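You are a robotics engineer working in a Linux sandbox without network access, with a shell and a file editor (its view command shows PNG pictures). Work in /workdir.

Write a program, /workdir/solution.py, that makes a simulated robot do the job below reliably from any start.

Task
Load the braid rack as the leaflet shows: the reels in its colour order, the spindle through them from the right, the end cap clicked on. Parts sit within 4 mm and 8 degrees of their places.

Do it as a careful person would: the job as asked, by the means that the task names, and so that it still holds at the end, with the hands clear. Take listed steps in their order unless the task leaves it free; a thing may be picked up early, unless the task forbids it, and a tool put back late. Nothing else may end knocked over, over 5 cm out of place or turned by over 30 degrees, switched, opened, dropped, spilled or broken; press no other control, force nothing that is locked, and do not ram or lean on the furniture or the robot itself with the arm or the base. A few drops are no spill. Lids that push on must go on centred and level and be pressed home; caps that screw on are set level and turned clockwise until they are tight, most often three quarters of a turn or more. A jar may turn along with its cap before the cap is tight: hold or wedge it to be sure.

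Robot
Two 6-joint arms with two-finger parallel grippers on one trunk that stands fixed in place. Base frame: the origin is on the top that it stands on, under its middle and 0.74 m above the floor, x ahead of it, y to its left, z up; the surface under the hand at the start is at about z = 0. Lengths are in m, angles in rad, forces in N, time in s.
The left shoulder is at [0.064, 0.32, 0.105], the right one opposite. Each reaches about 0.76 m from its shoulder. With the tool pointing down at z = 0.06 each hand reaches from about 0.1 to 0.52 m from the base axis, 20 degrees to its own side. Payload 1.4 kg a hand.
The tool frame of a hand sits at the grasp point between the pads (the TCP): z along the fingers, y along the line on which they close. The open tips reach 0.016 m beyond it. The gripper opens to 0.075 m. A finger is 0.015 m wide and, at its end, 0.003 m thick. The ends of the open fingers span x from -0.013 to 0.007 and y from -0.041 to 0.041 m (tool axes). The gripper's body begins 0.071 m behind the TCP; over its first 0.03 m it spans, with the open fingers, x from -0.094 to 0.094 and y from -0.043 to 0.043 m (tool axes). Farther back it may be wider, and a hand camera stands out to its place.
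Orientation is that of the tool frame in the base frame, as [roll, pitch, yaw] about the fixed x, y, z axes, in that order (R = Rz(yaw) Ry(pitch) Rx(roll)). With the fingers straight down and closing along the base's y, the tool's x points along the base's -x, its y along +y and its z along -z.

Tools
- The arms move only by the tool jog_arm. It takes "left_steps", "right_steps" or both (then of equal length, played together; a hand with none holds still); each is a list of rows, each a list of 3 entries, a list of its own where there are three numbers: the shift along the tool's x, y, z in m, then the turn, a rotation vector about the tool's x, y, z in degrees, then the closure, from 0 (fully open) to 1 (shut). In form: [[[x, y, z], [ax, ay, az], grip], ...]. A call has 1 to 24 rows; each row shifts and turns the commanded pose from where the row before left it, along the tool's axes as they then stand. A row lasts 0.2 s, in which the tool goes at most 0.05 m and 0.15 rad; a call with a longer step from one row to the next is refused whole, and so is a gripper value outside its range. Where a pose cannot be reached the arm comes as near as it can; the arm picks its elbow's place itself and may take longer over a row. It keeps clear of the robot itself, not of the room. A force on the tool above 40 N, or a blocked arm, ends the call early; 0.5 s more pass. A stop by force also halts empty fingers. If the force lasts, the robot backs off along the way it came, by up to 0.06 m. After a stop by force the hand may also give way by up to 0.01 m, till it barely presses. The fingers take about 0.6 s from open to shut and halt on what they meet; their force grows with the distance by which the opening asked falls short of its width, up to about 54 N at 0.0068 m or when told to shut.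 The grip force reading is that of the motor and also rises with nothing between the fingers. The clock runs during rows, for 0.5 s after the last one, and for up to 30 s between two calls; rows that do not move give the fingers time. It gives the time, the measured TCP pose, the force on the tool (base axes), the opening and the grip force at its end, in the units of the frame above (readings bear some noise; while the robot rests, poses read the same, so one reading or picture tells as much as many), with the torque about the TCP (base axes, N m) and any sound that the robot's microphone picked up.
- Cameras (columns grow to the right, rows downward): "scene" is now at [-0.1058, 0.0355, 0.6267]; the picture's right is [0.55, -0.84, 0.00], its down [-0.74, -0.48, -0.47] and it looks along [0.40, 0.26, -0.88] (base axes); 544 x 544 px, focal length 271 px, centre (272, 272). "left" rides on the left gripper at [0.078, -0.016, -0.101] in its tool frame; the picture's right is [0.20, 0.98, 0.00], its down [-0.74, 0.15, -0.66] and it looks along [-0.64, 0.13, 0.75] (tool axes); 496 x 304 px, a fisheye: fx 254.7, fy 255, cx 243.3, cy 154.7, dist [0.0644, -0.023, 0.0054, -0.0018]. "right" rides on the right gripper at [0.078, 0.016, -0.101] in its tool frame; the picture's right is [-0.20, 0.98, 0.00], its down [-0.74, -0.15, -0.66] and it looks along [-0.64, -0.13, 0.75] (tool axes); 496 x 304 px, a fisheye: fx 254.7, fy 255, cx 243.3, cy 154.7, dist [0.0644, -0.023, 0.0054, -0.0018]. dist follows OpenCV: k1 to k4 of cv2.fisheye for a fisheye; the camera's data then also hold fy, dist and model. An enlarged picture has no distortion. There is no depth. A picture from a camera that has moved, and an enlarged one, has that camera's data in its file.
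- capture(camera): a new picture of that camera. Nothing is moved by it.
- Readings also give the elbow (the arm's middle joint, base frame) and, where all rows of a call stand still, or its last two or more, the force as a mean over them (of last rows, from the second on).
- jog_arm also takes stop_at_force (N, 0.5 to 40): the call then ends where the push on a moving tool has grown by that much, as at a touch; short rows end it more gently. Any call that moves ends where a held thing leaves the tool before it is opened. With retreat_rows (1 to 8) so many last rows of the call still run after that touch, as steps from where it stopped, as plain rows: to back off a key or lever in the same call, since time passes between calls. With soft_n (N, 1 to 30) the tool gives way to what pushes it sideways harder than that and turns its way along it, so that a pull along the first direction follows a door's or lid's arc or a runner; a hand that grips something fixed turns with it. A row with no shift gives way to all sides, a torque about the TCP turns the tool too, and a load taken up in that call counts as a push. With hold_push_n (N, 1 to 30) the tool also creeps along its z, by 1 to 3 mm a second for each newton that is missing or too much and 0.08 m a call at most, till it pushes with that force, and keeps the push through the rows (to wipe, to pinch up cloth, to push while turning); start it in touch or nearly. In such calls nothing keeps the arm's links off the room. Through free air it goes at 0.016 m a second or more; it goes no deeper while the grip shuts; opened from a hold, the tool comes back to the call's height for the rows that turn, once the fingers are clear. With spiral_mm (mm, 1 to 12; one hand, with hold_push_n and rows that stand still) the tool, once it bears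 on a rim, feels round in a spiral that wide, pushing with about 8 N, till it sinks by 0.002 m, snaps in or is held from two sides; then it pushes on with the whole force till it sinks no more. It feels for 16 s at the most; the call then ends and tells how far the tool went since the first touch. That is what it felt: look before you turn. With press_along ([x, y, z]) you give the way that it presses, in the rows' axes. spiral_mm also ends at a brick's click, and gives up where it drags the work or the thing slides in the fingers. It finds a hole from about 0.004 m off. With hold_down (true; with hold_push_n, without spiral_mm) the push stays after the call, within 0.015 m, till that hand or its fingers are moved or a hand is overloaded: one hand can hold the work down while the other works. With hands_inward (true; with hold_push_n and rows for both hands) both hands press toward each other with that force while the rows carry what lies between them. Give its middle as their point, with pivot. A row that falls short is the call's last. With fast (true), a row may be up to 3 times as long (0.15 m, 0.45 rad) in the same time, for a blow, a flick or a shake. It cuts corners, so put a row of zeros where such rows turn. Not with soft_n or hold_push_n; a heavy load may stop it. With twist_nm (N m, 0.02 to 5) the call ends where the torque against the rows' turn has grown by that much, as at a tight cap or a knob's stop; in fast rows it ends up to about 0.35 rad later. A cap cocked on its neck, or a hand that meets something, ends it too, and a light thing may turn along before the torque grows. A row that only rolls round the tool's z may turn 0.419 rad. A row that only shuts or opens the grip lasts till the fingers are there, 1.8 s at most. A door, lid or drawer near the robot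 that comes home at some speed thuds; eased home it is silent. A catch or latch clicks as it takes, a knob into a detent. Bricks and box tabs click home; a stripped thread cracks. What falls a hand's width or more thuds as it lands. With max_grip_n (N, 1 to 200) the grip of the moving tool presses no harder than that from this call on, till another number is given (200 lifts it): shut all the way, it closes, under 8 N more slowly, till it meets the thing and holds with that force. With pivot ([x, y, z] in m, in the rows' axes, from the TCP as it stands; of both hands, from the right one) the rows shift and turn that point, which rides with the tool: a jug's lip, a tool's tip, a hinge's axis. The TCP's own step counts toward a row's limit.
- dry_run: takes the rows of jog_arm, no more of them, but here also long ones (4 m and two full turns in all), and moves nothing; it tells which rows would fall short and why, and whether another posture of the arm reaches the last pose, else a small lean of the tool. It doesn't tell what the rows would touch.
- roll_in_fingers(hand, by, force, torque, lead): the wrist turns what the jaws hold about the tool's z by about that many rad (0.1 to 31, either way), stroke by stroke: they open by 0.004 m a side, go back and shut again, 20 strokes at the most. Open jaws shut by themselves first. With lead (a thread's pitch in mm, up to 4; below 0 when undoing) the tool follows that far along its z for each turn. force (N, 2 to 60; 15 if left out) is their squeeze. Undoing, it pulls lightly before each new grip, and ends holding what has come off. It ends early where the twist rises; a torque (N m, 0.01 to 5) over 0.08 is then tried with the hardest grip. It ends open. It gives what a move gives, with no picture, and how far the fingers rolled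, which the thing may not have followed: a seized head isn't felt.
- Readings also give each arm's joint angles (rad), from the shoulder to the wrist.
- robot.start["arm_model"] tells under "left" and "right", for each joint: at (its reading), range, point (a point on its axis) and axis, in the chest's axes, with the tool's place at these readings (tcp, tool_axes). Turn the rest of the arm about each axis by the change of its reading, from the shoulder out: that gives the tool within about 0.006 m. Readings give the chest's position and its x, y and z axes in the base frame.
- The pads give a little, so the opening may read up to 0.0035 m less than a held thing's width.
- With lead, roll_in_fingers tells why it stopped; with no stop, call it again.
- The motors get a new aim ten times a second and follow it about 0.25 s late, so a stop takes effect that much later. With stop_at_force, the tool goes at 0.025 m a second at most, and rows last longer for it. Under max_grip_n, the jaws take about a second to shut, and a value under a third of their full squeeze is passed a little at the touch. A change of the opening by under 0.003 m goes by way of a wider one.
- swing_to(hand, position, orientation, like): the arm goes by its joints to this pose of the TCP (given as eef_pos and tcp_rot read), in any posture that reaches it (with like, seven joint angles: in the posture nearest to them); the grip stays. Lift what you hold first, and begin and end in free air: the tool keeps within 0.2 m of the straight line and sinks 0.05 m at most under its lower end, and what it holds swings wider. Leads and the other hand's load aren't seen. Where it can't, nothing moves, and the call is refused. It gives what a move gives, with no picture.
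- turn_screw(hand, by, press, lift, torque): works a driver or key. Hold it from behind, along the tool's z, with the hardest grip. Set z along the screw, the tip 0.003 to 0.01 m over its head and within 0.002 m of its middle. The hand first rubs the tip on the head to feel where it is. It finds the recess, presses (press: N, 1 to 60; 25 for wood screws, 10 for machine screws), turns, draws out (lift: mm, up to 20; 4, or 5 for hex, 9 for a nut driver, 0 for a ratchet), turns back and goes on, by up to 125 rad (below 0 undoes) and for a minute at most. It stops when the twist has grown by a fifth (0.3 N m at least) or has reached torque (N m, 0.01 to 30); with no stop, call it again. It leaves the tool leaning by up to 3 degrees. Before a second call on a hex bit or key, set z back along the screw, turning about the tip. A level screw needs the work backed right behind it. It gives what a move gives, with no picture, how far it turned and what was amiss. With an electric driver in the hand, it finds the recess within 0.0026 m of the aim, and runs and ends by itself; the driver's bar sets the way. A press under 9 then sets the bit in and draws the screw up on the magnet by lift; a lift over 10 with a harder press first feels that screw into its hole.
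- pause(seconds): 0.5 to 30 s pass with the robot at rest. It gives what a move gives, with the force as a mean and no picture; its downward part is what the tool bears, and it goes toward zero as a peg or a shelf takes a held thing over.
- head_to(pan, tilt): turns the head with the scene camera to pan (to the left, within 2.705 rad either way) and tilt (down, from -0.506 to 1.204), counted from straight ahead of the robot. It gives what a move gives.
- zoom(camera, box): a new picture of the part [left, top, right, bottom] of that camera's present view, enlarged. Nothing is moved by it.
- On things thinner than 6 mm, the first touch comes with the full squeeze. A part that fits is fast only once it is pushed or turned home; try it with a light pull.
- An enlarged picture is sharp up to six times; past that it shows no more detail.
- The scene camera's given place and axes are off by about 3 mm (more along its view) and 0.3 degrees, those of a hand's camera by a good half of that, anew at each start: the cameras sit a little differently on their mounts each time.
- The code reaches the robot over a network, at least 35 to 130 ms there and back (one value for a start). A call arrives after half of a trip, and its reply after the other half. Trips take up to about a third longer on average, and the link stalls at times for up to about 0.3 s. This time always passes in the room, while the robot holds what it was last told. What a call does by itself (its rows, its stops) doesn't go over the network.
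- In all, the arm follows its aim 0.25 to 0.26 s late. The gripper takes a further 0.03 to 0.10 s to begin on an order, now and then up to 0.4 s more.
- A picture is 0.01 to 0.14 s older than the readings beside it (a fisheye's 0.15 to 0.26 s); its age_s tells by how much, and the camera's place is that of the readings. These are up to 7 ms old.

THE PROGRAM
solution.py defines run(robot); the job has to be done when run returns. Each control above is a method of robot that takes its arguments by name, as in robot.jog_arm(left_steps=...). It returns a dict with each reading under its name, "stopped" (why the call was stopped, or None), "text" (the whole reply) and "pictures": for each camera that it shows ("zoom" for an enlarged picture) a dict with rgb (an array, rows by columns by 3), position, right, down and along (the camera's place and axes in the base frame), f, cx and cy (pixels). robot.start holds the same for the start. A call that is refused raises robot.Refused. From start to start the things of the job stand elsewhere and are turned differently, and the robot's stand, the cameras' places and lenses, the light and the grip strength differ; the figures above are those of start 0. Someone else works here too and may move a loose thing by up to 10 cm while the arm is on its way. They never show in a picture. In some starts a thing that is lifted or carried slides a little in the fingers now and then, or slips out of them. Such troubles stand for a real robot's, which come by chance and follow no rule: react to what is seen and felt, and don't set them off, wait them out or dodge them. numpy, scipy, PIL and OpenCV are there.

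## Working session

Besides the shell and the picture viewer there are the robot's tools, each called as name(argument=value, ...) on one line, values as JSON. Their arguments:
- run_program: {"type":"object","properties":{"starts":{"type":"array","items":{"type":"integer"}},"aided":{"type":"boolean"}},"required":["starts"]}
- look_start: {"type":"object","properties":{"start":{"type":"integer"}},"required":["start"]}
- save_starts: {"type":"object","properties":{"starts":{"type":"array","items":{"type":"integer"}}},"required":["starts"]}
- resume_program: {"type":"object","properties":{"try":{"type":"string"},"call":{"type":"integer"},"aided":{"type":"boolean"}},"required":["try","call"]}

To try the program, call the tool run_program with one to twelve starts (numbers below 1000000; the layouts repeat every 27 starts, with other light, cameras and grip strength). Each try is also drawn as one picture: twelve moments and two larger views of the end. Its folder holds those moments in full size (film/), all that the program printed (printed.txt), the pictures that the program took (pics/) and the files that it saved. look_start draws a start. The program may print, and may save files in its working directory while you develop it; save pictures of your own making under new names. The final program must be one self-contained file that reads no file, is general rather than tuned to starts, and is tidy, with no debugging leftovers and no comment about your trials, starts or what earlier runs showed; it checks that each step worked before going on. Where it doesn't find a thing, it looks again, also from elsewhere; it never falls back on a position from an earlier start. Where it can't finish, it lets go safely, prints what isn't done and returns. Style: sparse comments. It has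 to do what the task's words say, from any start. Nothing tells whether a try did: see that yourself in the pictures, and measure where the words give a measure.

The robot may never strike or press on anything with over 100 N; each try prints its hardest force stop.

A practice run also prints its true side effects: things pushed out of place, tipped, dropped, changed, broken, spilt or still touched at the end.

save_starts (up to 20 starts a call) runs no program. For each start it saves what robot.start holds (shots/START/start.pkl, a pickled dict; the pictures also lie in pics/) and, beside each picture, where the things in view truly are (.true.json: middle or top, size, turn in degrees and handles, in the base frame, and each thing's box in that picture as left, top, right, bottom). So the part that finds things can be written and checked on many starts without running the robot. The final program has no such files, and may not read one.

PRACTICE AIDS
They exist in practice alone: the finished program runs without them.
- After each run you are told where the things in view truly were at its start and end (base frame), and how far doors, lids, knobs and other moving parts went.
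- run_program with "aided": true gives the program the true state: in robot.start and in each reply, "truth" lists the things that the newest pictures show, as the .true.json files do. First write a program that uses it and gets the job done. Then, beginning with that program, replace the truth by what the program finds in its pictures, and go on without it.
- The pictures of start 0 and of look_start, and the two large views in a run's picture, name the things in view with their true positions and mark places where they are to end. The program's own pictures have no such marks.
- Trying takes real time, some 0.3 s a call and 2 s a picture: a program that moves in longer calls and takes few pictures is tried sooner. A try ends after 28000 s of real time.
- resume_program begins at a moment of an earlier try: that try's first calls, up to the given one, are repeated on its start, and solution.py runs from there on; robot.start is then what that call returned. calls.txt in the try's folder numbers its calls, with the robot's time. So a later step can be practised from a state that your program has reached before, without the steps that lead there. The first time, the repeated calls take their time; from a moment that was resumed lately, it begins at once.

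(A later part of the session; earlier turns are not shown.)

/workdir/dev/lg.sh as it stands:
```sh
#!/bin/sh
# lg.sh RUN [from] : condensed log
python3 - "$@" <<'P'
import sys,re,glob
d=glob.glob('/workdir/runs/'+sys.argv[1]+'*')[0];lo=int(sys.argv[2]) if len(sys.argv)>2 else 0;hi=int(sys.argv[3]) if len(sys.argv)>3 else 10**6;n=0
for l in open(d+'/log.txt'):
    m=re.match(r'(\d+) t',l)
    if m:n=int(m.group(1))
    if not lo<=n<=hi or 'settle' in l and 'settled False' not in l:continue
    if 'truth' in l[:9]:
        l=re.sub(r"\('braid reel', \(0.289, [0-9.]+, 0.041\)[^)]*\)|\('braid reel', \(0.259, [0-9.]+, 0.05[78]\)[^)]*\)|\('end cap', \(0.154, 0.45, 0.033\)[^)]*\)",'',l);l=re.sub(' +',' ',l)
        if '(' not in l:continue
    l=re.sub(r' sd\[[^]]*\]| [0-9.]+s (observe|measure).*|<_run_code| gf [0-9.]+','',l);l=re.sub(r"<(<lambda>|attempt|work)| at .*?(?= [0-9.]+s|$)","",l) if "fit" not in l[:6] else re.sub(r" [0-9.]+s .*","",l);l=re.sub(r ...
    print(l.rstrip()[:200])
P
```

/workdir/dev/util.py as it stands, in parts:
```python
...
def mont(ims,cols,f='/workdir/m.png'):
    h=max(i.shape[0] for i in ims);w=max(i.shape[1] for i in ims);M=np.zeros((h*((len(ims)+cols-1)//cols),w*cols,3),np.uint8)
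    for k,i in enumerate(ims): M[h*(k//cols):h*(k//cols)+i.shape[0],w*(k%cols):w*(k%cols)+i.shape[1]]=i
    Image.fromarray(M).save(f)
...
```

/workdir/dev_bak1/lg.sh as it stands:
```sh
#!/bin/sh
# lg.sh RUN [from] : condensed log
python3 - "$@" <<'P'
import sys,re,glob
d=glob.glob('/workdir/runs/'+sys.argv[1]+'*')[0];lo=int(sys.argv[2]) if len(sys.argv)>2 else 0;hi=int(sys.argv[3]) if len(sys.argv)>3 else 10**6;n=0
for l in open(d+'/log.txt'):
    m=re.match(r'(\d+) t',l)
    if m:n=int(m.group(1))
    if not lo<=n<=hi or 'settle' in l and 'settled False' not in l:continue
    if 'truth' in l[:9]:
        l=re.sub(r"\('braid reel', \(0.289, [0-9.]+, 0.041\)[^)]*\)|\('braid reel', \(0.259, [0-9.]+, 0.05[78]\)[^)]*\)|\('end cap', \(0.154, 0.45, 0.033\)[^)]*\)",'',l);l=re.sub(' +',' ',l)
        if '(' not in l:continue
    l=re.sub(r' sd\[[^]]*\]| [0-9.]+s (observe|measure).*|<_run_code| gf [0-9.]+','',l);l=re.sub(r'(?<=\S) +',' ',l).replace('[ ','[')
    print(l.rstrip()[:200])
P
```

View /workdir/m.png

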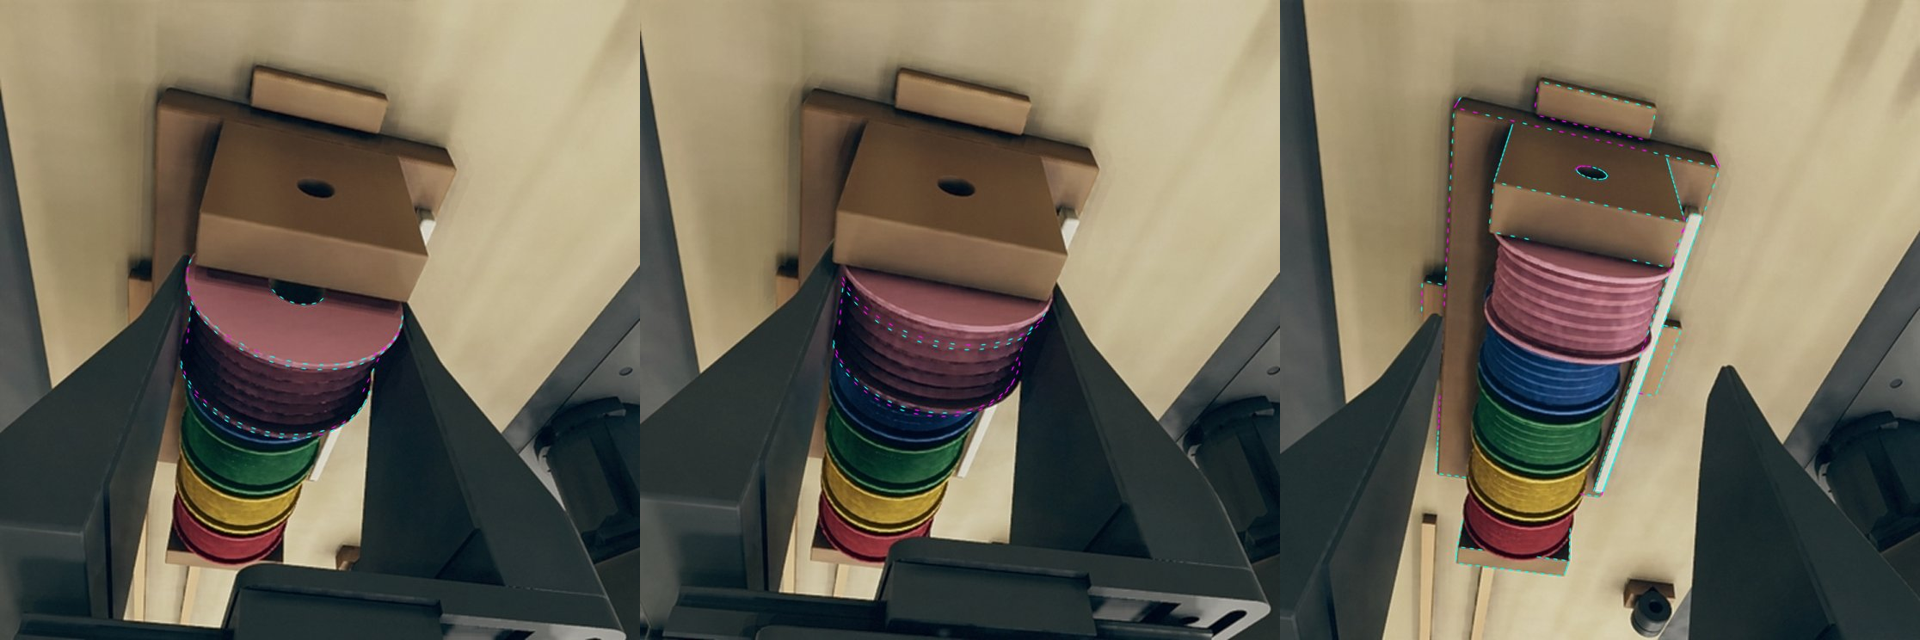

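```bash
cd /workdir; dev/lg.sh 022_start101 134 182 | cut -c1-150 | grep -v "stops so\|out of reach\|rack call" | head -50; python3 - <<'E'
exec(open('/workdir/dev/util.py').read())
import re
R=lambda f:np.array(Image.open(f).convert('RGB').resize((500,500)))
d='runs/022_start101/'
L=[l.split() for l in open(d+'log.txt') if l.startswith('  fit')]
ns=[l[0] for l in L if l[1]=='reel' and 136<int(l[2][4:])<182];print(ns)
mont([R(glob.glob(d+n+'*.jpg')[0]) for n in ns[:8]],4)
E
```

```text
134 t240.1 l travel<pick<load_reel tcp[277.3 580.3 121.7] lag[1.2 -1.6 -1.3][-0.3 -0.3 -0.7] F[-1.1 -2.3 -1. ] gap 74.7
  fit088 reel call135 share 0.88 sup 127 chi 0 d[3.8 2.3 -0.3 0.5 0. -0.8] at [282.3 589. 41.6] ax[0. 0.6]
  fit089 reel call135 share 0.84 sup 121 chi 0 d[-0. -0. 0.1 0.1 0. 0. ] at [282.3 589. 41.7] ax[0.1 0.7]
136 t243.8 l move<pick<load_reel tcp[280.1 582.6 77.5] lag[1.7 -0.1 -2.3][0. -0.4 -0.5] F[-0.5 -0.1 0.6] gap 74.7
  fit090 reel call138 share 0.70 sup 98 chi 0 d[-0.8 -0.2 -0.4 0.3 0. 0.4] at [281.5 588.8 41.3] ax[0.4 1. ]
139 t246.6 l move<pick<load_reel tcp[280.9 581.1 51.6] lag[0.9 0.5 -1.8][0. -0.2 0.2] F[-0.8 -0.8 0.1] gap 74.7
141 t249.3 l set_grip<pick<load_reel tcp[281. 581.6 49.3] lag[1.3 0.7 -0.9][-0. -0.3 0.3] F[1.3 0.9 2.4] gap 52.8 {'max_grip_n': 30}
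142 t250.9 l move<pick<load_reel tcp[283.6 584.4 125.9] lag[-1.7 -1.7 -1.2][-0.5 0.3 0.2] F[-0.6 -1.3 -1.3] gap 52.6
143 t254.4 l travel<load_reel tcp[253.7 211.5 124.3] lag[-1. 0.8 -1. ][0.4 0.1 0.6] F[0.7 -0.3 0.7] gap 52.6
  fit091 reel call144 share 0.75 sup 91 chi 7 d[-0.4 -0.1 -8.1 -14.4 0. -0. ] at [254. 218.2 107.9] ax[-0.8 -15.1]
145 t259.2 l move<bring<load_reel tcp[252.2 204.5 124.1] lag[0.9 2.3 -0.6][0.9 -0. 0.5] F[-1.4 1.1 -1.3] gap 52.6
   settled False [-1.9 -1.5 -0.1] [-0.5 -1.1 -4.2]
  fit093 reel call151 share 0.79 sup 94 chi 0 d[-0. 0.1 -0.1 -0.3 0. 0. ] at [255.8 221.8 110. ] ax[-3.8 -1.5]
152 t266.0 l move<bring<load_reel tcp[246.8 211.4 91.7] lag[1.8 -1.2 -1.2][-0.4 -0.2 -0.7] F[0.2 -0.4 0. ] gap 52.6
   settled False [0.7 -4.9 0.2] [0. -0.3 -3.9]
  fit095 reel call158 share 0.82 sup 98 chi 0 d[-0. 0.2 -0.1 -0.3 0. 0.1] at [253.2 225.2 75.7] ax[-3.2 -0.7]
159 t272.2 l move<bring<load_reel tcp[255.8 211.7 88.8] lag[-4.5 -0.5 0.4][0.3 1.4 -1. ] F[-0.8 0.7 -1.2] gap 52.6
   settled False [-1.9 -3.3 -0.1] [-0.4 0. -3.3]
  fit097 reel call165 share 0.83 sup 100 chi 0 d[-0. 0.1 -0.1 -0.1 0. 0.1] at [255.8 225.5 75. ] ax[-2.8 -0.3]
166 t280.0 l move<bring<load_reel tcp[250.3 206.3 75.2] lag[0.4 5.9 -3.6][1.8 0.3 -1. ] F[1.2 -5.2 12.5] gap 52.8
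   settled False [3.1 5.9 -0.1] [0.9 -3.5 -2.4]
  fit099 reel call172 share 0.36 sup 32 chi 1 d[0.8 0.3 0.8 0.2 -0. 0.2] at [251.7 216.6 57.9] ax[-1.1 -3.5]
  fit100 reel call172 share 0.48 sup 43 chi 11 d[3.7 4.2 9.4 -4.6 -0. -0.1] at [254.7 220.9 66.3] ax[-1.4 -8.2]
173 t289.9 l set_grip<load_reel tcp[258.2 217. 69.9] lag[6.5 12. -3. ][8.7 -6. 7.2] F[0.4 0.5 1. ] gap 67.5
174 t291.5 l move<load_reel tcp[277.7 206.5 136.6] lag[-0.3 1. -3.4][7.7 -5.2 6.6] F[-1.7 1.4 -0.2] gap 67.5
  fit103 reel call175 share 0.47 sup 65 chi 9 d[1.2 4.1 3.9 -2. -0. 1.8] at [255.1 226.2 58.9] ax[2.1 -2.1]
TROUBLE the blue reel is not in its pocket
176 t294.6 l set_grip<release tcp[277. 206.4 137.1] lag[0.3 1. -3.3][7.8 -5.3 6.7] F[1. -1.3 -0.6] gap 74.5
177 t296.0 l move<release tcp[277.6 205.8 142.1] lag[-0.1 -0.1 -4.1][7.7 -5. 6.5] F[-1.5 -0.5 -0.8] gap 74.5
  fit104 reel call179 share 0.42 sup 43 chi 3 d[1.2 4. 1.7 -1. -0.3 49.6] at [272. 218.8 40.5] ax[-40.4 -1. ]
  fit105 reel call179 share 0.42 sup 43 chi 0 d[-0. -0.1 0. -0.2 0. 0.2] at [272. 218.8 40.5] ax[-40.2 -1.2]
  fit106 reel call181 share 0.37 sup 35 chi 4 d[-11.8 -2.5 11.5 -0.4 -0.4 90.2] at [255.5 233.8 50.3] ax[0.2 -0.5]
  fit107 reel call181 share 0.27 sup 26 chi 0 d[0.1 -0.2 0.3 0.1 0. 0.3] at [255.5 233.6 50.6] ax[0.5 -0.4]
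182 t307.0 l travel<survey tcp[307.6 443.4 104.3] lag[-25.3 7.6 30.6][8.5 -6.3 6.3] F[-0.4 -0.7 -1.1] gap 74.5
['fit090', 'fit091', 'fit093', 'fit095', 'fit097', 'fit099', 'fit100', 'fit103', 'fit104', 'fit105', 'fit106', 'fit107']
```

View /workdir/m.png

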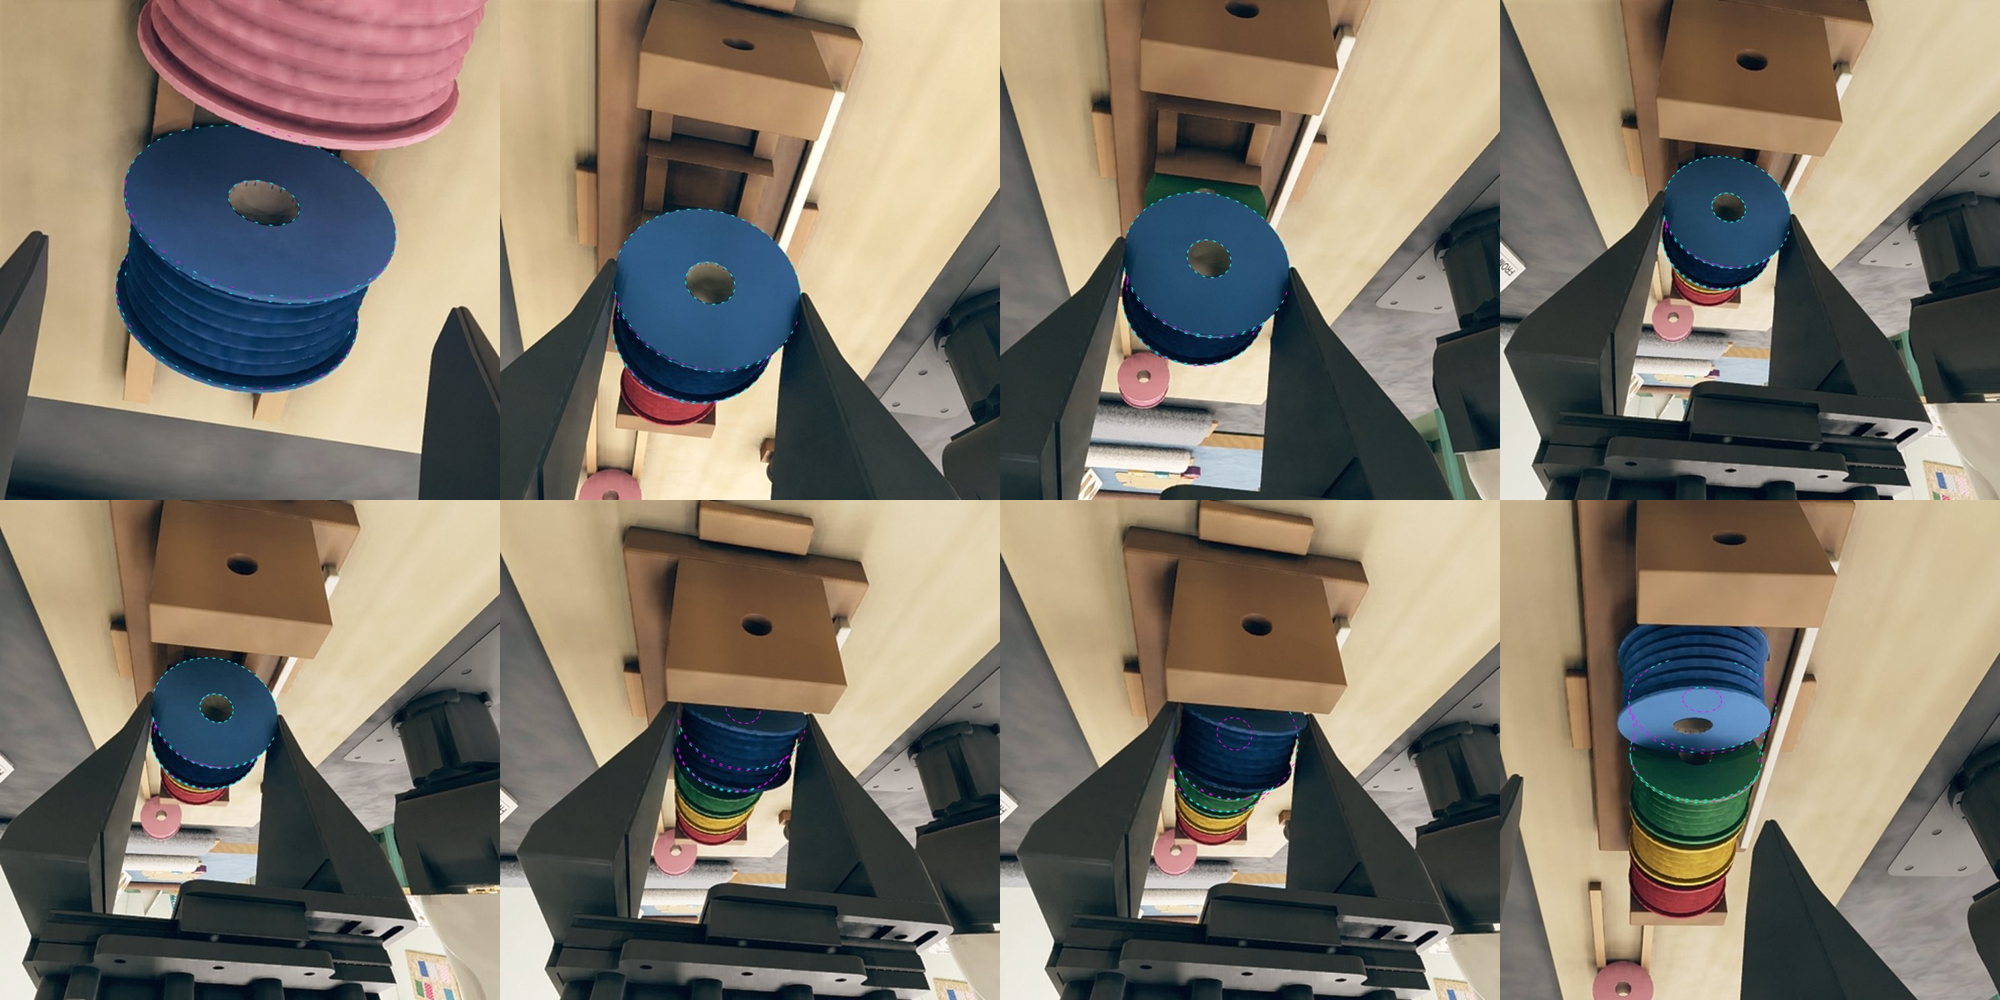

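```bash
cd /workdir; wc -l dev/*.py; cat dev/build.sh; cat dev/lg.sh
```

```text
    58 dev/base0.py
    85 dev/base1.py
    15 dev/cal1.py
    23 dev/cal2.py
    21 dev/cal3.py
    26 dev/cal4.py
    19 dev/e1.py
    23 dev/e2.py
    29 dev/e3.py
    19 dev/e4.py
    58 dev/e5.py
    24 dev/fr1.py
    12 dev/geo_cb.py
    12 dev/geo_f.py
    42 dev/geo_f2.py
    39 dev/geo_parts.py
    40 dev/geo_rack.py
    17 dev/geo_s.py
   262 dev/p1_geom.py
   157 dev/p2_vision.py
   220 dev/p3_arm.py
    91 dev/p4_find.py
   380 dev/p5_job.py
    83 dev/p9_debug.py
    14 dev/pts.py
    11 dev/t_k.py
    16 dev/t_reach.py
    10 dev/t_reach2.py
    17 dev/t_sc.py
    21 dev/t_v.py
    50 dev/util.py
    17 dev/x1.py
    10 dev/x10.py
    15 dev/x11.py
    38 dev/x2.py
    25 dev/x3.py
    16 dev/x4.py
    27 dev/x5.py
    24 dev/x6.py
    26 dev/x7.py
    23 dev/x8.py
    22 dev/x9.py
  2137 total
#!/bin/sh
cd /workdir/dev && cat p1_geom.py p2_vision.py p3_arm.py p4_find.py p5_job.py "$@" > ../solution.py && python3 -m py_compile ../solution.py && wc -l ../solution.py
#!/bin/sh
# lg.sh RUN [from] : condensed log
python3 - "$@" <<'P'
import sys,re,glob
d=glob.glob('/workdir/runs/'+sys.argv[1]+'*')[0];lo=int(sys.argv[2]) if len(sys.argv)>2 else 0;hi=int(sys.argv[3]) if len(sys.argv)>3 else 10**6;n=0
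for l in open(d+'/log.txt'):
    m=re.match(r'(\d+) t',l)
    if m:n=int(m.group(1))
    if not lo<=n<=hi or 'settle' in l and 'settled False' not in l:continue
    if 'truth' in l[:9]:
        l=re.sub(r"\('braid reel', \(0.289, [0-9.]+, 0.041\)[^)]*\)|\('braid reel', \(0.259, [0-9.]+, 0.05[78]\)[^)]*\)|\('end cap', \(0.154, 0.45, 0.033\)[^)]*\)",'',l);l=re.sub(' +',' ',l)
        if '(' not in l:continue
    l=re.sub(r' sd\[[^]]*\]| [0-9.]+s (observe|measure).*|<_run_code| gf [0-9.]+','',l);l=re.sub(r"<(<lambda>|attempt|work)| at .*?(?= [0-9.]+s|$)","",l) if "fit" not in l[:6] else re.sub(r" [0-9.]+s .*","",l);l=re.sub(r'(?<=\S) +',' ',l).replace('[ ','[')
    print(l.rstrip()[:200])
P
```

```bash
cd /workdir; cat dev/p1_geom.py dev/p2_vision.py
```

```text
"""Loads the braid rack: reels in the leaflet's order, spindle from the right, end cap from the left."""
import itertools
import re

import cv2
import numpy as np
from scipy import ndimage
from scipy.linalg import block_diag
from scipy.spatial import ConvexHull
from scipy.spatial.transform import Rotation

MM = 0.001
DEG = np.pi / 180
EX, EY, EZ = np.eye(3)


# ---------------------------------------------------------------- frames

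def unit(v):
    return v / (np.linalg.norm(v, axis=-1, keepdims=True) + 1e-12)


def rot(v):
    return cv2.Rodrigues(np.asarray(v, float))[0]


def rotvec(R):
    return Rotation.from_matrix(R).as_rotvec()


def frame(p=(0, 0, 0), R=None):
    T = np.eye(4)
    T[:3, 3] = p
    if R is not None:
        T[:3, :3] = R
    return T


def inv(T):
    return frame(-T[:3, :3].T @ T[:3, 3], T[:3, :3].T)


def apply(T, P):
    return np.asarray(P) @ T[:3, :3].T + T[:3, 3]


def shifted(T, d):
    return frame(T[:3, 3] + d, T[:3, :3])


def nudged(T, x):
    """T moved by a shift and a rotation vector given in its own axes."""
    return T @ frame(x[:3], rot(x[3:]))


def offset(A, B):
    D = inv(A) @ B
    return np.r_[D[:3, 3], rotvec(D[:3, :3])]


def axis_frame(p, axis, up=EZ):
    """Frame with y along the axis and z as near to up as can be."""
    y = unit(np.asarray(axis, float))
    x = np.cross(y, up)
    x = unit(x if np.linalg.norm(x) > 0.05 else np.cross(y, EY))
    return frame(p, np.c_[x, y, np.cross(x, y)])


def levelled(T):
    return axis_frame(T[:3, 3], T[:3, 1] * (1, 1, 0))


def raised(T, height):
    return shifted(T, EZ * height)


def along(T, distance):
    return shifted(T, T[:3, 1] * distance)


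def spread(shift_mm, turn_deg):
    """Covariance of a pose, in its own axes."""
    return np.diag(np.square(np.r_[np.ones(3) * shift_mm * MM, np.ones(3) * turn_deg * DEG]))


# ---------------------------------------------------------------- shapes

class Shape:
    """Edges to look for and convex solids that hide them; lengths are given in mm."""

    def __init__(self):
        self.creases = np.zeros((0, 13))
        self.barrels = []
        self.solids = []

    def solid(self, corners):
        planes = ConvexHull(np.asarray(corners, float) * MM).equations
        self.solids.append(np.unique(planes.round(6), axis=0))

    def crease(self, P, tangent, n1, n2, radius=0.0):
        parts = [np.broadcast_to(a, P.shape) for a in (P * MM, tangent, n1, n2)]
        self.creases = np.r_[self.creases, np.c_[(*parts, np.full(len(P), radius * MM))]]

    def line(self, a, b, n1, n2, radius=0.0, count=None):
        a, b = np.array(a, float), np.array(b, float)
        n = count or max(1, round(np.linalg.norm(b - a) / 4))
        s = (np.arange(n)[:, None] + 0.5) / n
        self.crease(a + s * (b - a), unit(b - a), unit(np.array(n1, float)), unit(np.array(n2, float)), radius)

    def box(self, xs, ys, zs, radius=0.0, upright=True):
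        """A box that stands on something: its top and upright edges."""
        self.solid(list(itertools.product(xs, ys, zs)))
        x0, x1, y0, y1 = min(xs) + radius, max(xs) - radius, min(ys) + radius, max(ys) - radius
        top = zs[1] - radius
        for x, n in ((x0, -EX), (x1, EX)):
            self.line((x, y0, top), (x, y1, top), n, EZ, radius)
        for y, n in ((y0, -EY), (y1, EY)):
            self.line((x0, y, top), (x1, y, top), n, EZ, radius)
            for x, m in ((x0, -EX), (x1, EX)) if upright else ():
                self.line((x, y, zs[0] + 2), (x, y, top), n, m, radius)

    def ring(self, y, r, n1, n2, count=32, centre=(0, 0, 0)):
        """A circle about y; n1 and n2 are the (radial, axial) normals of the faces that meet in it."""
        a = (np.arange(count) + 0.5) * 2 * np.pi / count
        out = np.c_[np.cos(a), 0 * a, np.sin(a)]
        self.crease(out * r + EY * y + centre, np.cross(out, EY),
                    unit(out * n1[0] + EY * n1[1]), unit(out * n2[0] + EY * n2[1]))

    def barrel(self, ys, rs, count=0):
        """A cylinder or cone about y, with so many points on each of its two outlines."""
        a = np.arange(16) * np.pi / 8
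        self.solid([(r * np.cos(t), y, r * np.sin(t)) for y, r in zip(ys, rs) for t in a])
        if count:
            s = (np.arange(count) + 0.5) / count
            self.barrels.append((np.interp(s, (0, 1), ys) * MM, np.interp(s, (0, 1), rs) * MM,
                                 (rs[1] - rs[0]) / (ys[1] - ys[0])))

    def edges(self, eye):
        """Points and tangents of the edges that face an eye, and which of them face it at all."""
        P, tangent, n1, n2, radius = np.split(self.creases, (3, 6, 9, 12), axis=1)
        sight = unit(eye - P)
        f1, f2 = (n1 * sight).sum(1), (n2 * sight).sum(1)
        side = unit(np.cross(tangent, sight))
        side *= np.sign((side * (n1 + n2)).sum(1))[:, None]
        P = P + radius * np.where((f1 * f2 < 0)[:, None], side, unit(n1 + n2))
        points, tangents, facing = [P], [tangent], [np.maximum(f1, f2) > 0.03]
        far = np.hypot(eye[0], eye[2]) + 1e-9
        for y, r, slope in self.barrels:
            c = (r + slope * (eye[1] - y)) / far
            for sign in (-1, 1):
                a = np.arctan2(eye[2], eye[0]) + sign * np.arccos(np.clip(c, -1, 1))
                out = np.c_[np.cos(a), 0 * a, np.sin(a)]
                points.append(out * r[:, None] + EY * y[:, None])
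                tangents.append(unit(EY + slope * out))
                facing.append(np.abs(c) < 0.98)
        return np.vstack(points), np.vstack(tangents), np.hstack(facing)

    def hides(self, eye, P, margin=-0.3 * MM):
        """Which points lie behind the solids, these being grown by the margin."""
        hidden = np.zeros(len(P), bool)
        for planes in self.solids:
            a = planes[:, :3] @ eye + planes[:, 3] - margin
            b = (P - eye) @ planes[:, :3].T
            t = -a / np.where(np.abs(b) < 1e-12, 1e-12, b)
            enter = np.where(b < 0, t, 0).max(1).clip(0)
            leave = np.where(b >= 0, t, 1).min(1).clip(None, 1)
            hidden |= enter < leave
        return hidden

    def distance(self, P):
        return min((P @ planes[:, :3].T + planes[:, 3]).max(1).min() for planes in self.solids)

    def corners(self):
        """The corners of a box round the shape."""
        P = self.creases[:, :3]
        return np.array(list(itertools.product(*zip(P.min(0), P.max(0)))))


# Parts have their axis along y; the rack's origin is under its middle, the others' at their middles.
RACK_HALF, RACK_INSIDE, POCKET_PITCH = 90 * MM, 76 * MM, 31 * MM
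HOLE_HEIGHT, SEAT_HEIGHT = 46.6 * MM, 45.2 * MM
REEL_RADIUS, REEL_HALF = 26.5 * MM, 13 * MM
SPINDLE_HALF, KNOB_LENGTH, CAP_HALF = 109 * MM, 24 * MM, 12 * MM
SPINDLE_HOME, CAP_HOME = SPINDLE_HALF - KNOB_LENGTH - RACK_HALF, 103 * MM


def rack_shape():
    s = Shape()
    s.box((-45.3, 45.3), (-90, 90), (0, 15), 0.8)
    s.box((-42.6, -37.5), (-76, 76), (15, 24), 0.5, upright=False)
    for k in (-1, 1):
        s.box((-26, 26), (k * 76, k * 90), (15, 68), 0.8)
        for y, n in ((90, k), (76, -k)):
            s.ring(k * y, 4.5, (0, n), (0, n), 16, (0, 0, HOLE_HEIGHT / MM))
        s.box((k * 16, k * 24), (-76, 76), (15, 24), upright=False)
        s.box((k * 45.8, k * 56.1), (-20, 20), (0, 6.7), 0.8, upright=False)
        s.box((-20, 20), (k * 90.6, k * 101.1), (0, 6.7), 0.8, upright=False)
    for y in np.arange(-1.5, 2) * POCKET_PITCH / MM:
        s.solid([(x, y + d, z) for x in (-24, 24) for d, z in ((-1.5, 15), (1.5, 15), (-1.5, 31), (1.5, 31), (0, 35))])
        s.line((-24, y, 35.1), (24, y, 35.1), (0, 1, 1), (0, -1, 1))
    return s


def reel_shape():
    s = Shape()
    for k in (-1, 1):
        s.ring(k * 12.9, 26.5, (1, 0), (0, k), 48)
        s.ring(k * 11.45, 26.5, (1, 0), (0, -k), 48)
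        s.ring(k * 12.9, 7, (0, k), (0, k), 16)
        s.barrel((k * 11.45, k * 12.9), (26.5, 26.5))
    s.barrel((-11.45, 11.45), (24.9, 24.9), 6)
    return s


def cap_shape():
    s = Shape()
    s.barrel((-12, -11), (11, 12))
    s.barrel((-11, 9), (12, 12), 10)
    s.barrel((9, 12), (12, 9), 2)
    s.ring(-12, 5.2, (0, -1), (0, -1), 12)
    s.ring(-12, 11, (0, -1), (1, -1))
    s.ring(-11, 12, (1, 0), (1, -1))
    s.ring(9, 12, (1, 0), (1, 1))
    s.ring(12, 9, (0, 1), (1, 1))
    return s


def spindle_shape():
    s = Shape()
    s.barrel((-109, -106), (8, 12), 2)
    s.barrel((-106, -86.7), (12, 12), 8)
    s.barrel((-86.7, -85.2), (12, 10.6))
    s.barrel((-85.2, 106.5), (3.95, 3.95), 40)
    s.barrel((106.5, 109), (3.95, 2.4), 2)
    s.ring(-109, 8, (0, -1), (3, -4), 12)
    s.ring(-106, 12, (1, 0), (3, -4), 36)
    s.ring(-86.7, 12, (1, 0), (1, 1), 36)
    s.ring(106.5, 3.95, (1, 0), (5, 3), 28)
    s.ring(109, 2.4, (0, 1), (5, 3), 8)
    return s


def hand_shape(gap):
    """The fingers and the gripper's body, in the tool frame."""
    s = Shape()
    for k in (-1, 1):
        def at(x, thick, z):
            return x, k * (gap / MM / 2 + thick), z
        out = k * EY
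        s.line(at(-8, 0, 14), at(-42.5, 1.3, -28), -out, (-1, 0, 1), count=14)
        s.line(at(-4.4, 0, 16), at(5.2, 0, 16), -out, EZ, count=3)
        s.line(at(6.7, 0.5, 16), at(6.7, 2.5, 16), EZ, EX, count=2)
        s.line(at(6.7, 3.1, 14), at(7, 7.5, -11.3), out, EX, count=10)
        s.line(at(7, 7.5, -11.3), at(7.3, 23.4, -50), out, EX, count=12)
        knee = [at(6.7, 1, -11.3), at(6.7, 7.2, -11.3), at(-28, 1.2, -11.3), at(-28, 3, -11.3)]
        s.solid(knee + [at(x, t, 15.7) for x in (-5.9, 6.4) for t in (0.3, 2.5)])
        s.solid(knee + [at(x, t, -64) for x in (-70, 7) for t in (2, 24)] + [at(7, 23, -50)])
    s.solid(list(itertools.product((-94, 12), (-48, 48), (-140, -63))))
    return s


RACK, REEL, CAP, SPINDLE = rack_shape(), reel_shape(), cap_shape(), spindle_shape()


# ---------------------------------------------------------------- fitting shapes to pictures

class View:
    """A picture without distortion, its camera's pose and the things that stand in the way."""

    def __init__(self, picture, source='scene'):
        self.picture, self.source = picture, source
        self.f, self.centre = picture['f'], np.array([picture['cx'], picture['cy']]) - 0.5
        axes = np.c_[picture['right'], picture['down'], picture['along']]
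        self.pose = frame(picture['position'], Rotation.from_matrix(axes).as_matrix())
        self.rgb = np.asarray(picture['rgb'])
        self.size = len(self.rgb)
        self.smooth = cv2.GaussianBlur(self.rgb.astype(np.float32), (0, 0), 0.7)
        self.screens = []
        self._maps = None

    def shrunk(self, factor):
        size = round(self.size * min(factor, 1))
        picture = dict(self.picture, rgb=cv2.resize(self.rgb, (size, size), interpolation=cv2.INTER_AREA))
        view = View(dict(picture, **{k: picture[k] * size / self.size for k in ('f', 'cx', 'cy')}), self.source)
        view.pose, view.screens = self.pose, self.screens
        return view

    def pixel(self, X):
        C = apply(inv(self.pose), X)
        return self.centre + self.f * C[..., :2] / np.maximum(C[..., 2:], 1e-3)

    def ray(self, uv):
        d = (np.asarray(uv, float) - self.centre) / self.f
        return unit(np.concatenate([d, np.ones_like(d[..., :1])], -1) @ self.pose[:3, :3].T)

    def outline(self, shape, T, border=4):
        """The shape's edge points that show: their places in its frame, their pixels and their normals."""
        eye = apply(inv(T), self.pose[:3, 3])
        P, tangent, seen = shape.edges(eye)
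        X = apply(T, P)
        uv = self.pixel(X)
        run = self.pixel(apply(T, P + tangent * 1e-4)) - uv
        depth = (X - self.pose[:3, 3]) @ self.pose[:3, 2]
        seen &= (uv.min(1) > border) & (uv.max(1) < self.size - 1 - border) & (depth > 0.02)
        seen &= np.linalg.norm(run, axis=1) * depth > 0.15e-4 * self.f
        k = np.flatnonzero(seen)
        k = k[~shape.hides(eye, P[k])]
        for other, pose, margin in self.screens:
            back = inv(pose)
            k = k[~other.hides(apply(back, self.pose[:3, 3]), apply(back, X[k]), margin)]
        return P[k], uv[k], unit(run[k]) @ [[0, 1], [-1, 0]]

    def nearest_edges(self, uv, normal, reach):
        """For each point, the distance along its normal to the likeliest edge, and that edge's strength."""
        steps = np.arange(-int(reach) - 3, int(reach) + 4)
        line = uv[:, None] + steps[:, None] * normal[:, None]
        side = (normal @ [[0, 1], [-1, 0]])[:, None]
        profile = sum(sample(self.smooth, line + s * side) for s in (-3, -1.5, 0, 1.5, 3)) / 5
        level = ndimage.uniform_filter1d(profile.mean(2), 7, axis=1)[:, 1:-1]
        g = contrast(profile[:, 2:] - profile[:, :-2], level)
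        left, mid, right = g[:, :-2], g[:, 1:-1], g[:, 2:]
        at = steps[2:-2] + 0.5 * (right - left) / np.maximum(2 * mid - left - right, 1e-6)
        strength = mid ** 2 / (mid ** 2 + 0.07 ** 2)
        merit = np.where((mid >= left) & (mid > right), strength * np.sqrt(mid) * np.exp(-(at / reach) ** 2), 0)
        best = (np.arange(len(uv)), merit.argmax(1))
        found = merit[best] > 0
        return np.where(found, at[best], 0), np.where(found, strength[best], 0)

    def edge_maps(self):
        """Blurred edge strength at half size, for eight directions."""
        if self._maps is None:
            half = cv2.resize(self.smooth, None, fx=0.5, fy=0.5, interpolation=cv2.INTER_AREA)
            gx, gy = (cv2.Sobel(half, cv2.CV_32F, *d) / 4 for d in ((1, 0), (0, 1)))
            level = cv2.blur(half.mean(2), (5, 5))
            g = np.array([contrast(gx * np.cos(a) + gy * np.sin(a), level) for a in np.arange(8) * np.pi / 8])
            top = g.max(0)
            g = top ** 2 / (top ** 2 + 0.15 ** 2) * (g / (top + 1e-6)) ** 6
            self._maps = [cv2.GaussianBlur(m, (0, 0), 1.2) - 0.7 * cv2.GaussianBlur(m, (0, 0), 6) for m in g]
        return self._maps

    def best_shifts(self, uv, normal, reach, count):
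        """The shifts in pixels that lay an outline best on the picture's edges, with their merit."""
        r = int(reach / 2) + 1
        maps = [np.pad(m, r + 1) for m in self.edge_maps()]
        bins = np.round(np.arctan2(normal[:, 1], normal[:, 0]) * 8 / np.pi).astype(int) % 8
        total = np.zeros((2 * r + 1, 2 * r + 1))
        for (u, v), b in zip(np.round((uv - 0.5) / 2).astype(int) + 1, bins):
            total += maps[b][v:v + 2 * r + 1, u:u + 2 * r + 1]
        peaks = np.argwhere(total == ndimage.maximum_filter(total, 5))
        peaks = sorted(peaks, key=lambda p: -total[tuple(p)])[:count]
        return [(total[tuple(p)] / np.sqrt(len(uv) + 20), 2.0 * (p[::-1] - r)) for p in peaks]


def sample(image, uv):
    uv = uv.astype(np.float32)
    return cv2.remap(image, uv[..., 0], uv[..., 1], cv2.INTER_LINEAR, borderMode=cv2.BORDER_REPLICATE)


def contrast(step, level):
    grey = step.mean(-1, keepdims=True)
    return np.sqrt(grey[..., 0] ** 2 + 2 * np.square(step - grey).sum(-1)) / (level + 40)


class Fit:
    """A shape's pose as a picture shows it; support counts the edge points that were found where they belong."""

    def __init__(self, pose, info, support, points, surprise):
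        self.pose, self.info, self.support, self.surprise = pose, info, support, surprise
        self.share = support / max(points, 1)
        self.merit = support * self.share * (1 - min(surprise / 200, 0.5))


def edge_equations(view, shape, T, reach):
    P, uv, normal = view.outline(shape, T)
    if len(P) == 0:
        return np.zeros((0, 6)), np.zeros(0), np.zeros(0)
    gap, strength = view.nearest_edges(uv, normal, reach)
    M = inv(view.pose) @ T
    C = apply(M, P)
    g = np.c_[normal, -(normal * C[:, :2]).sum(1) / C[:, 2]] * view.f / C[:, 2:] @ M[:3, :3]
    return np.c_[g, np.cross(P, g)], gap, strength


def refine(shape, view, T, guess, doubt, reaches=(8, 6, 4, 3, 2.5, 2.5)):
    """Moves a pose from T till the shape's edges lie on the picture's; doubt is the guess's covariance."""
    trust = np.linalg.inv(doubt)
    for reach in reaches:
        J, gap, strength = edge_equations(view, shape, T, reach)
        pull, x, width = offset(T, guess), np.zeros(6), max(0.3 * reach, 0.7)
        for _ in range(4):
            w = strength / (1 + ((gap - J @ x) / width) ** 2) ** 2 / (2 * width) ** 2
            info = J.T @ (J * w[:, None])
            x = np.linalg.solve(info + trust, J.T @ (w * gap) + trust @ pull)
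        T = nudged(T, x)
    support = (strength * np.exp(-0.5 * (gap - J @ x) ** 2)).sum()
    return Fit(T, info, support, len(gap), offset(guess, T) @ trust @ offset(guess, T))


def search(shape, view, guesses, doubt, samples=12, keep=4, kicks=4):
    """The best fit within the doubt of any of the guesses."""
    rng, trials = np.random.default_rng(0), []
    eye, root = view.pose[:3, 3], np.linalg.cholesky(doubt)
    for guess in guesses:
        far = np.linalg.norm(guess[:3, 3] - eye)
        reach = min(4 + 3 * np.sqrt(np.linalg.eigvalsh(doubt[:3, :3])[-1]) * view.f / far, 0.4 * view.size)
        for k in range(samples):
            T = nudged(guess, root @ rng.normal(size=6) * (k > 0))
            T[:3, 3] = eye + unit(guess[:3, 3] - eye) * np.linalg.norm(T[:3, 3] - eye)
            _, uv, normal = view.outline(shape, T)
            for merit, shift in view.best_shifts(uv, normal, reach, 2) if len(uv) >= 12 else ():
                middle = uv.mean(0)
                trials.append((merit, shifted(T, (view.ray(middle + shift) - view.ray(middle)) * far), guess))
    trials = sorted(trials, key=lambda t: -t[0])[:keep] + [(0, guesses[0], guesses[0])]
    best, guess = max(((refine(shape, view, T, g, doubt), g) for _, T, g in trials), key=lambda f: f[0].merit)
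    for _ in range(kicks):
        loose = np.linalg.cholesky(np.linalg.inv(best.info / (best.support + 1) + np.linalg.inv(doubt)))
        fit = refine(shape, view, nudged(best.pose, loose @ rng.normal(size=6)), guess, doubt, (6, 4, 3, 2.5, 2.5))
        best = max(best, fit, key=lambda f: f.merit)
    return best
```

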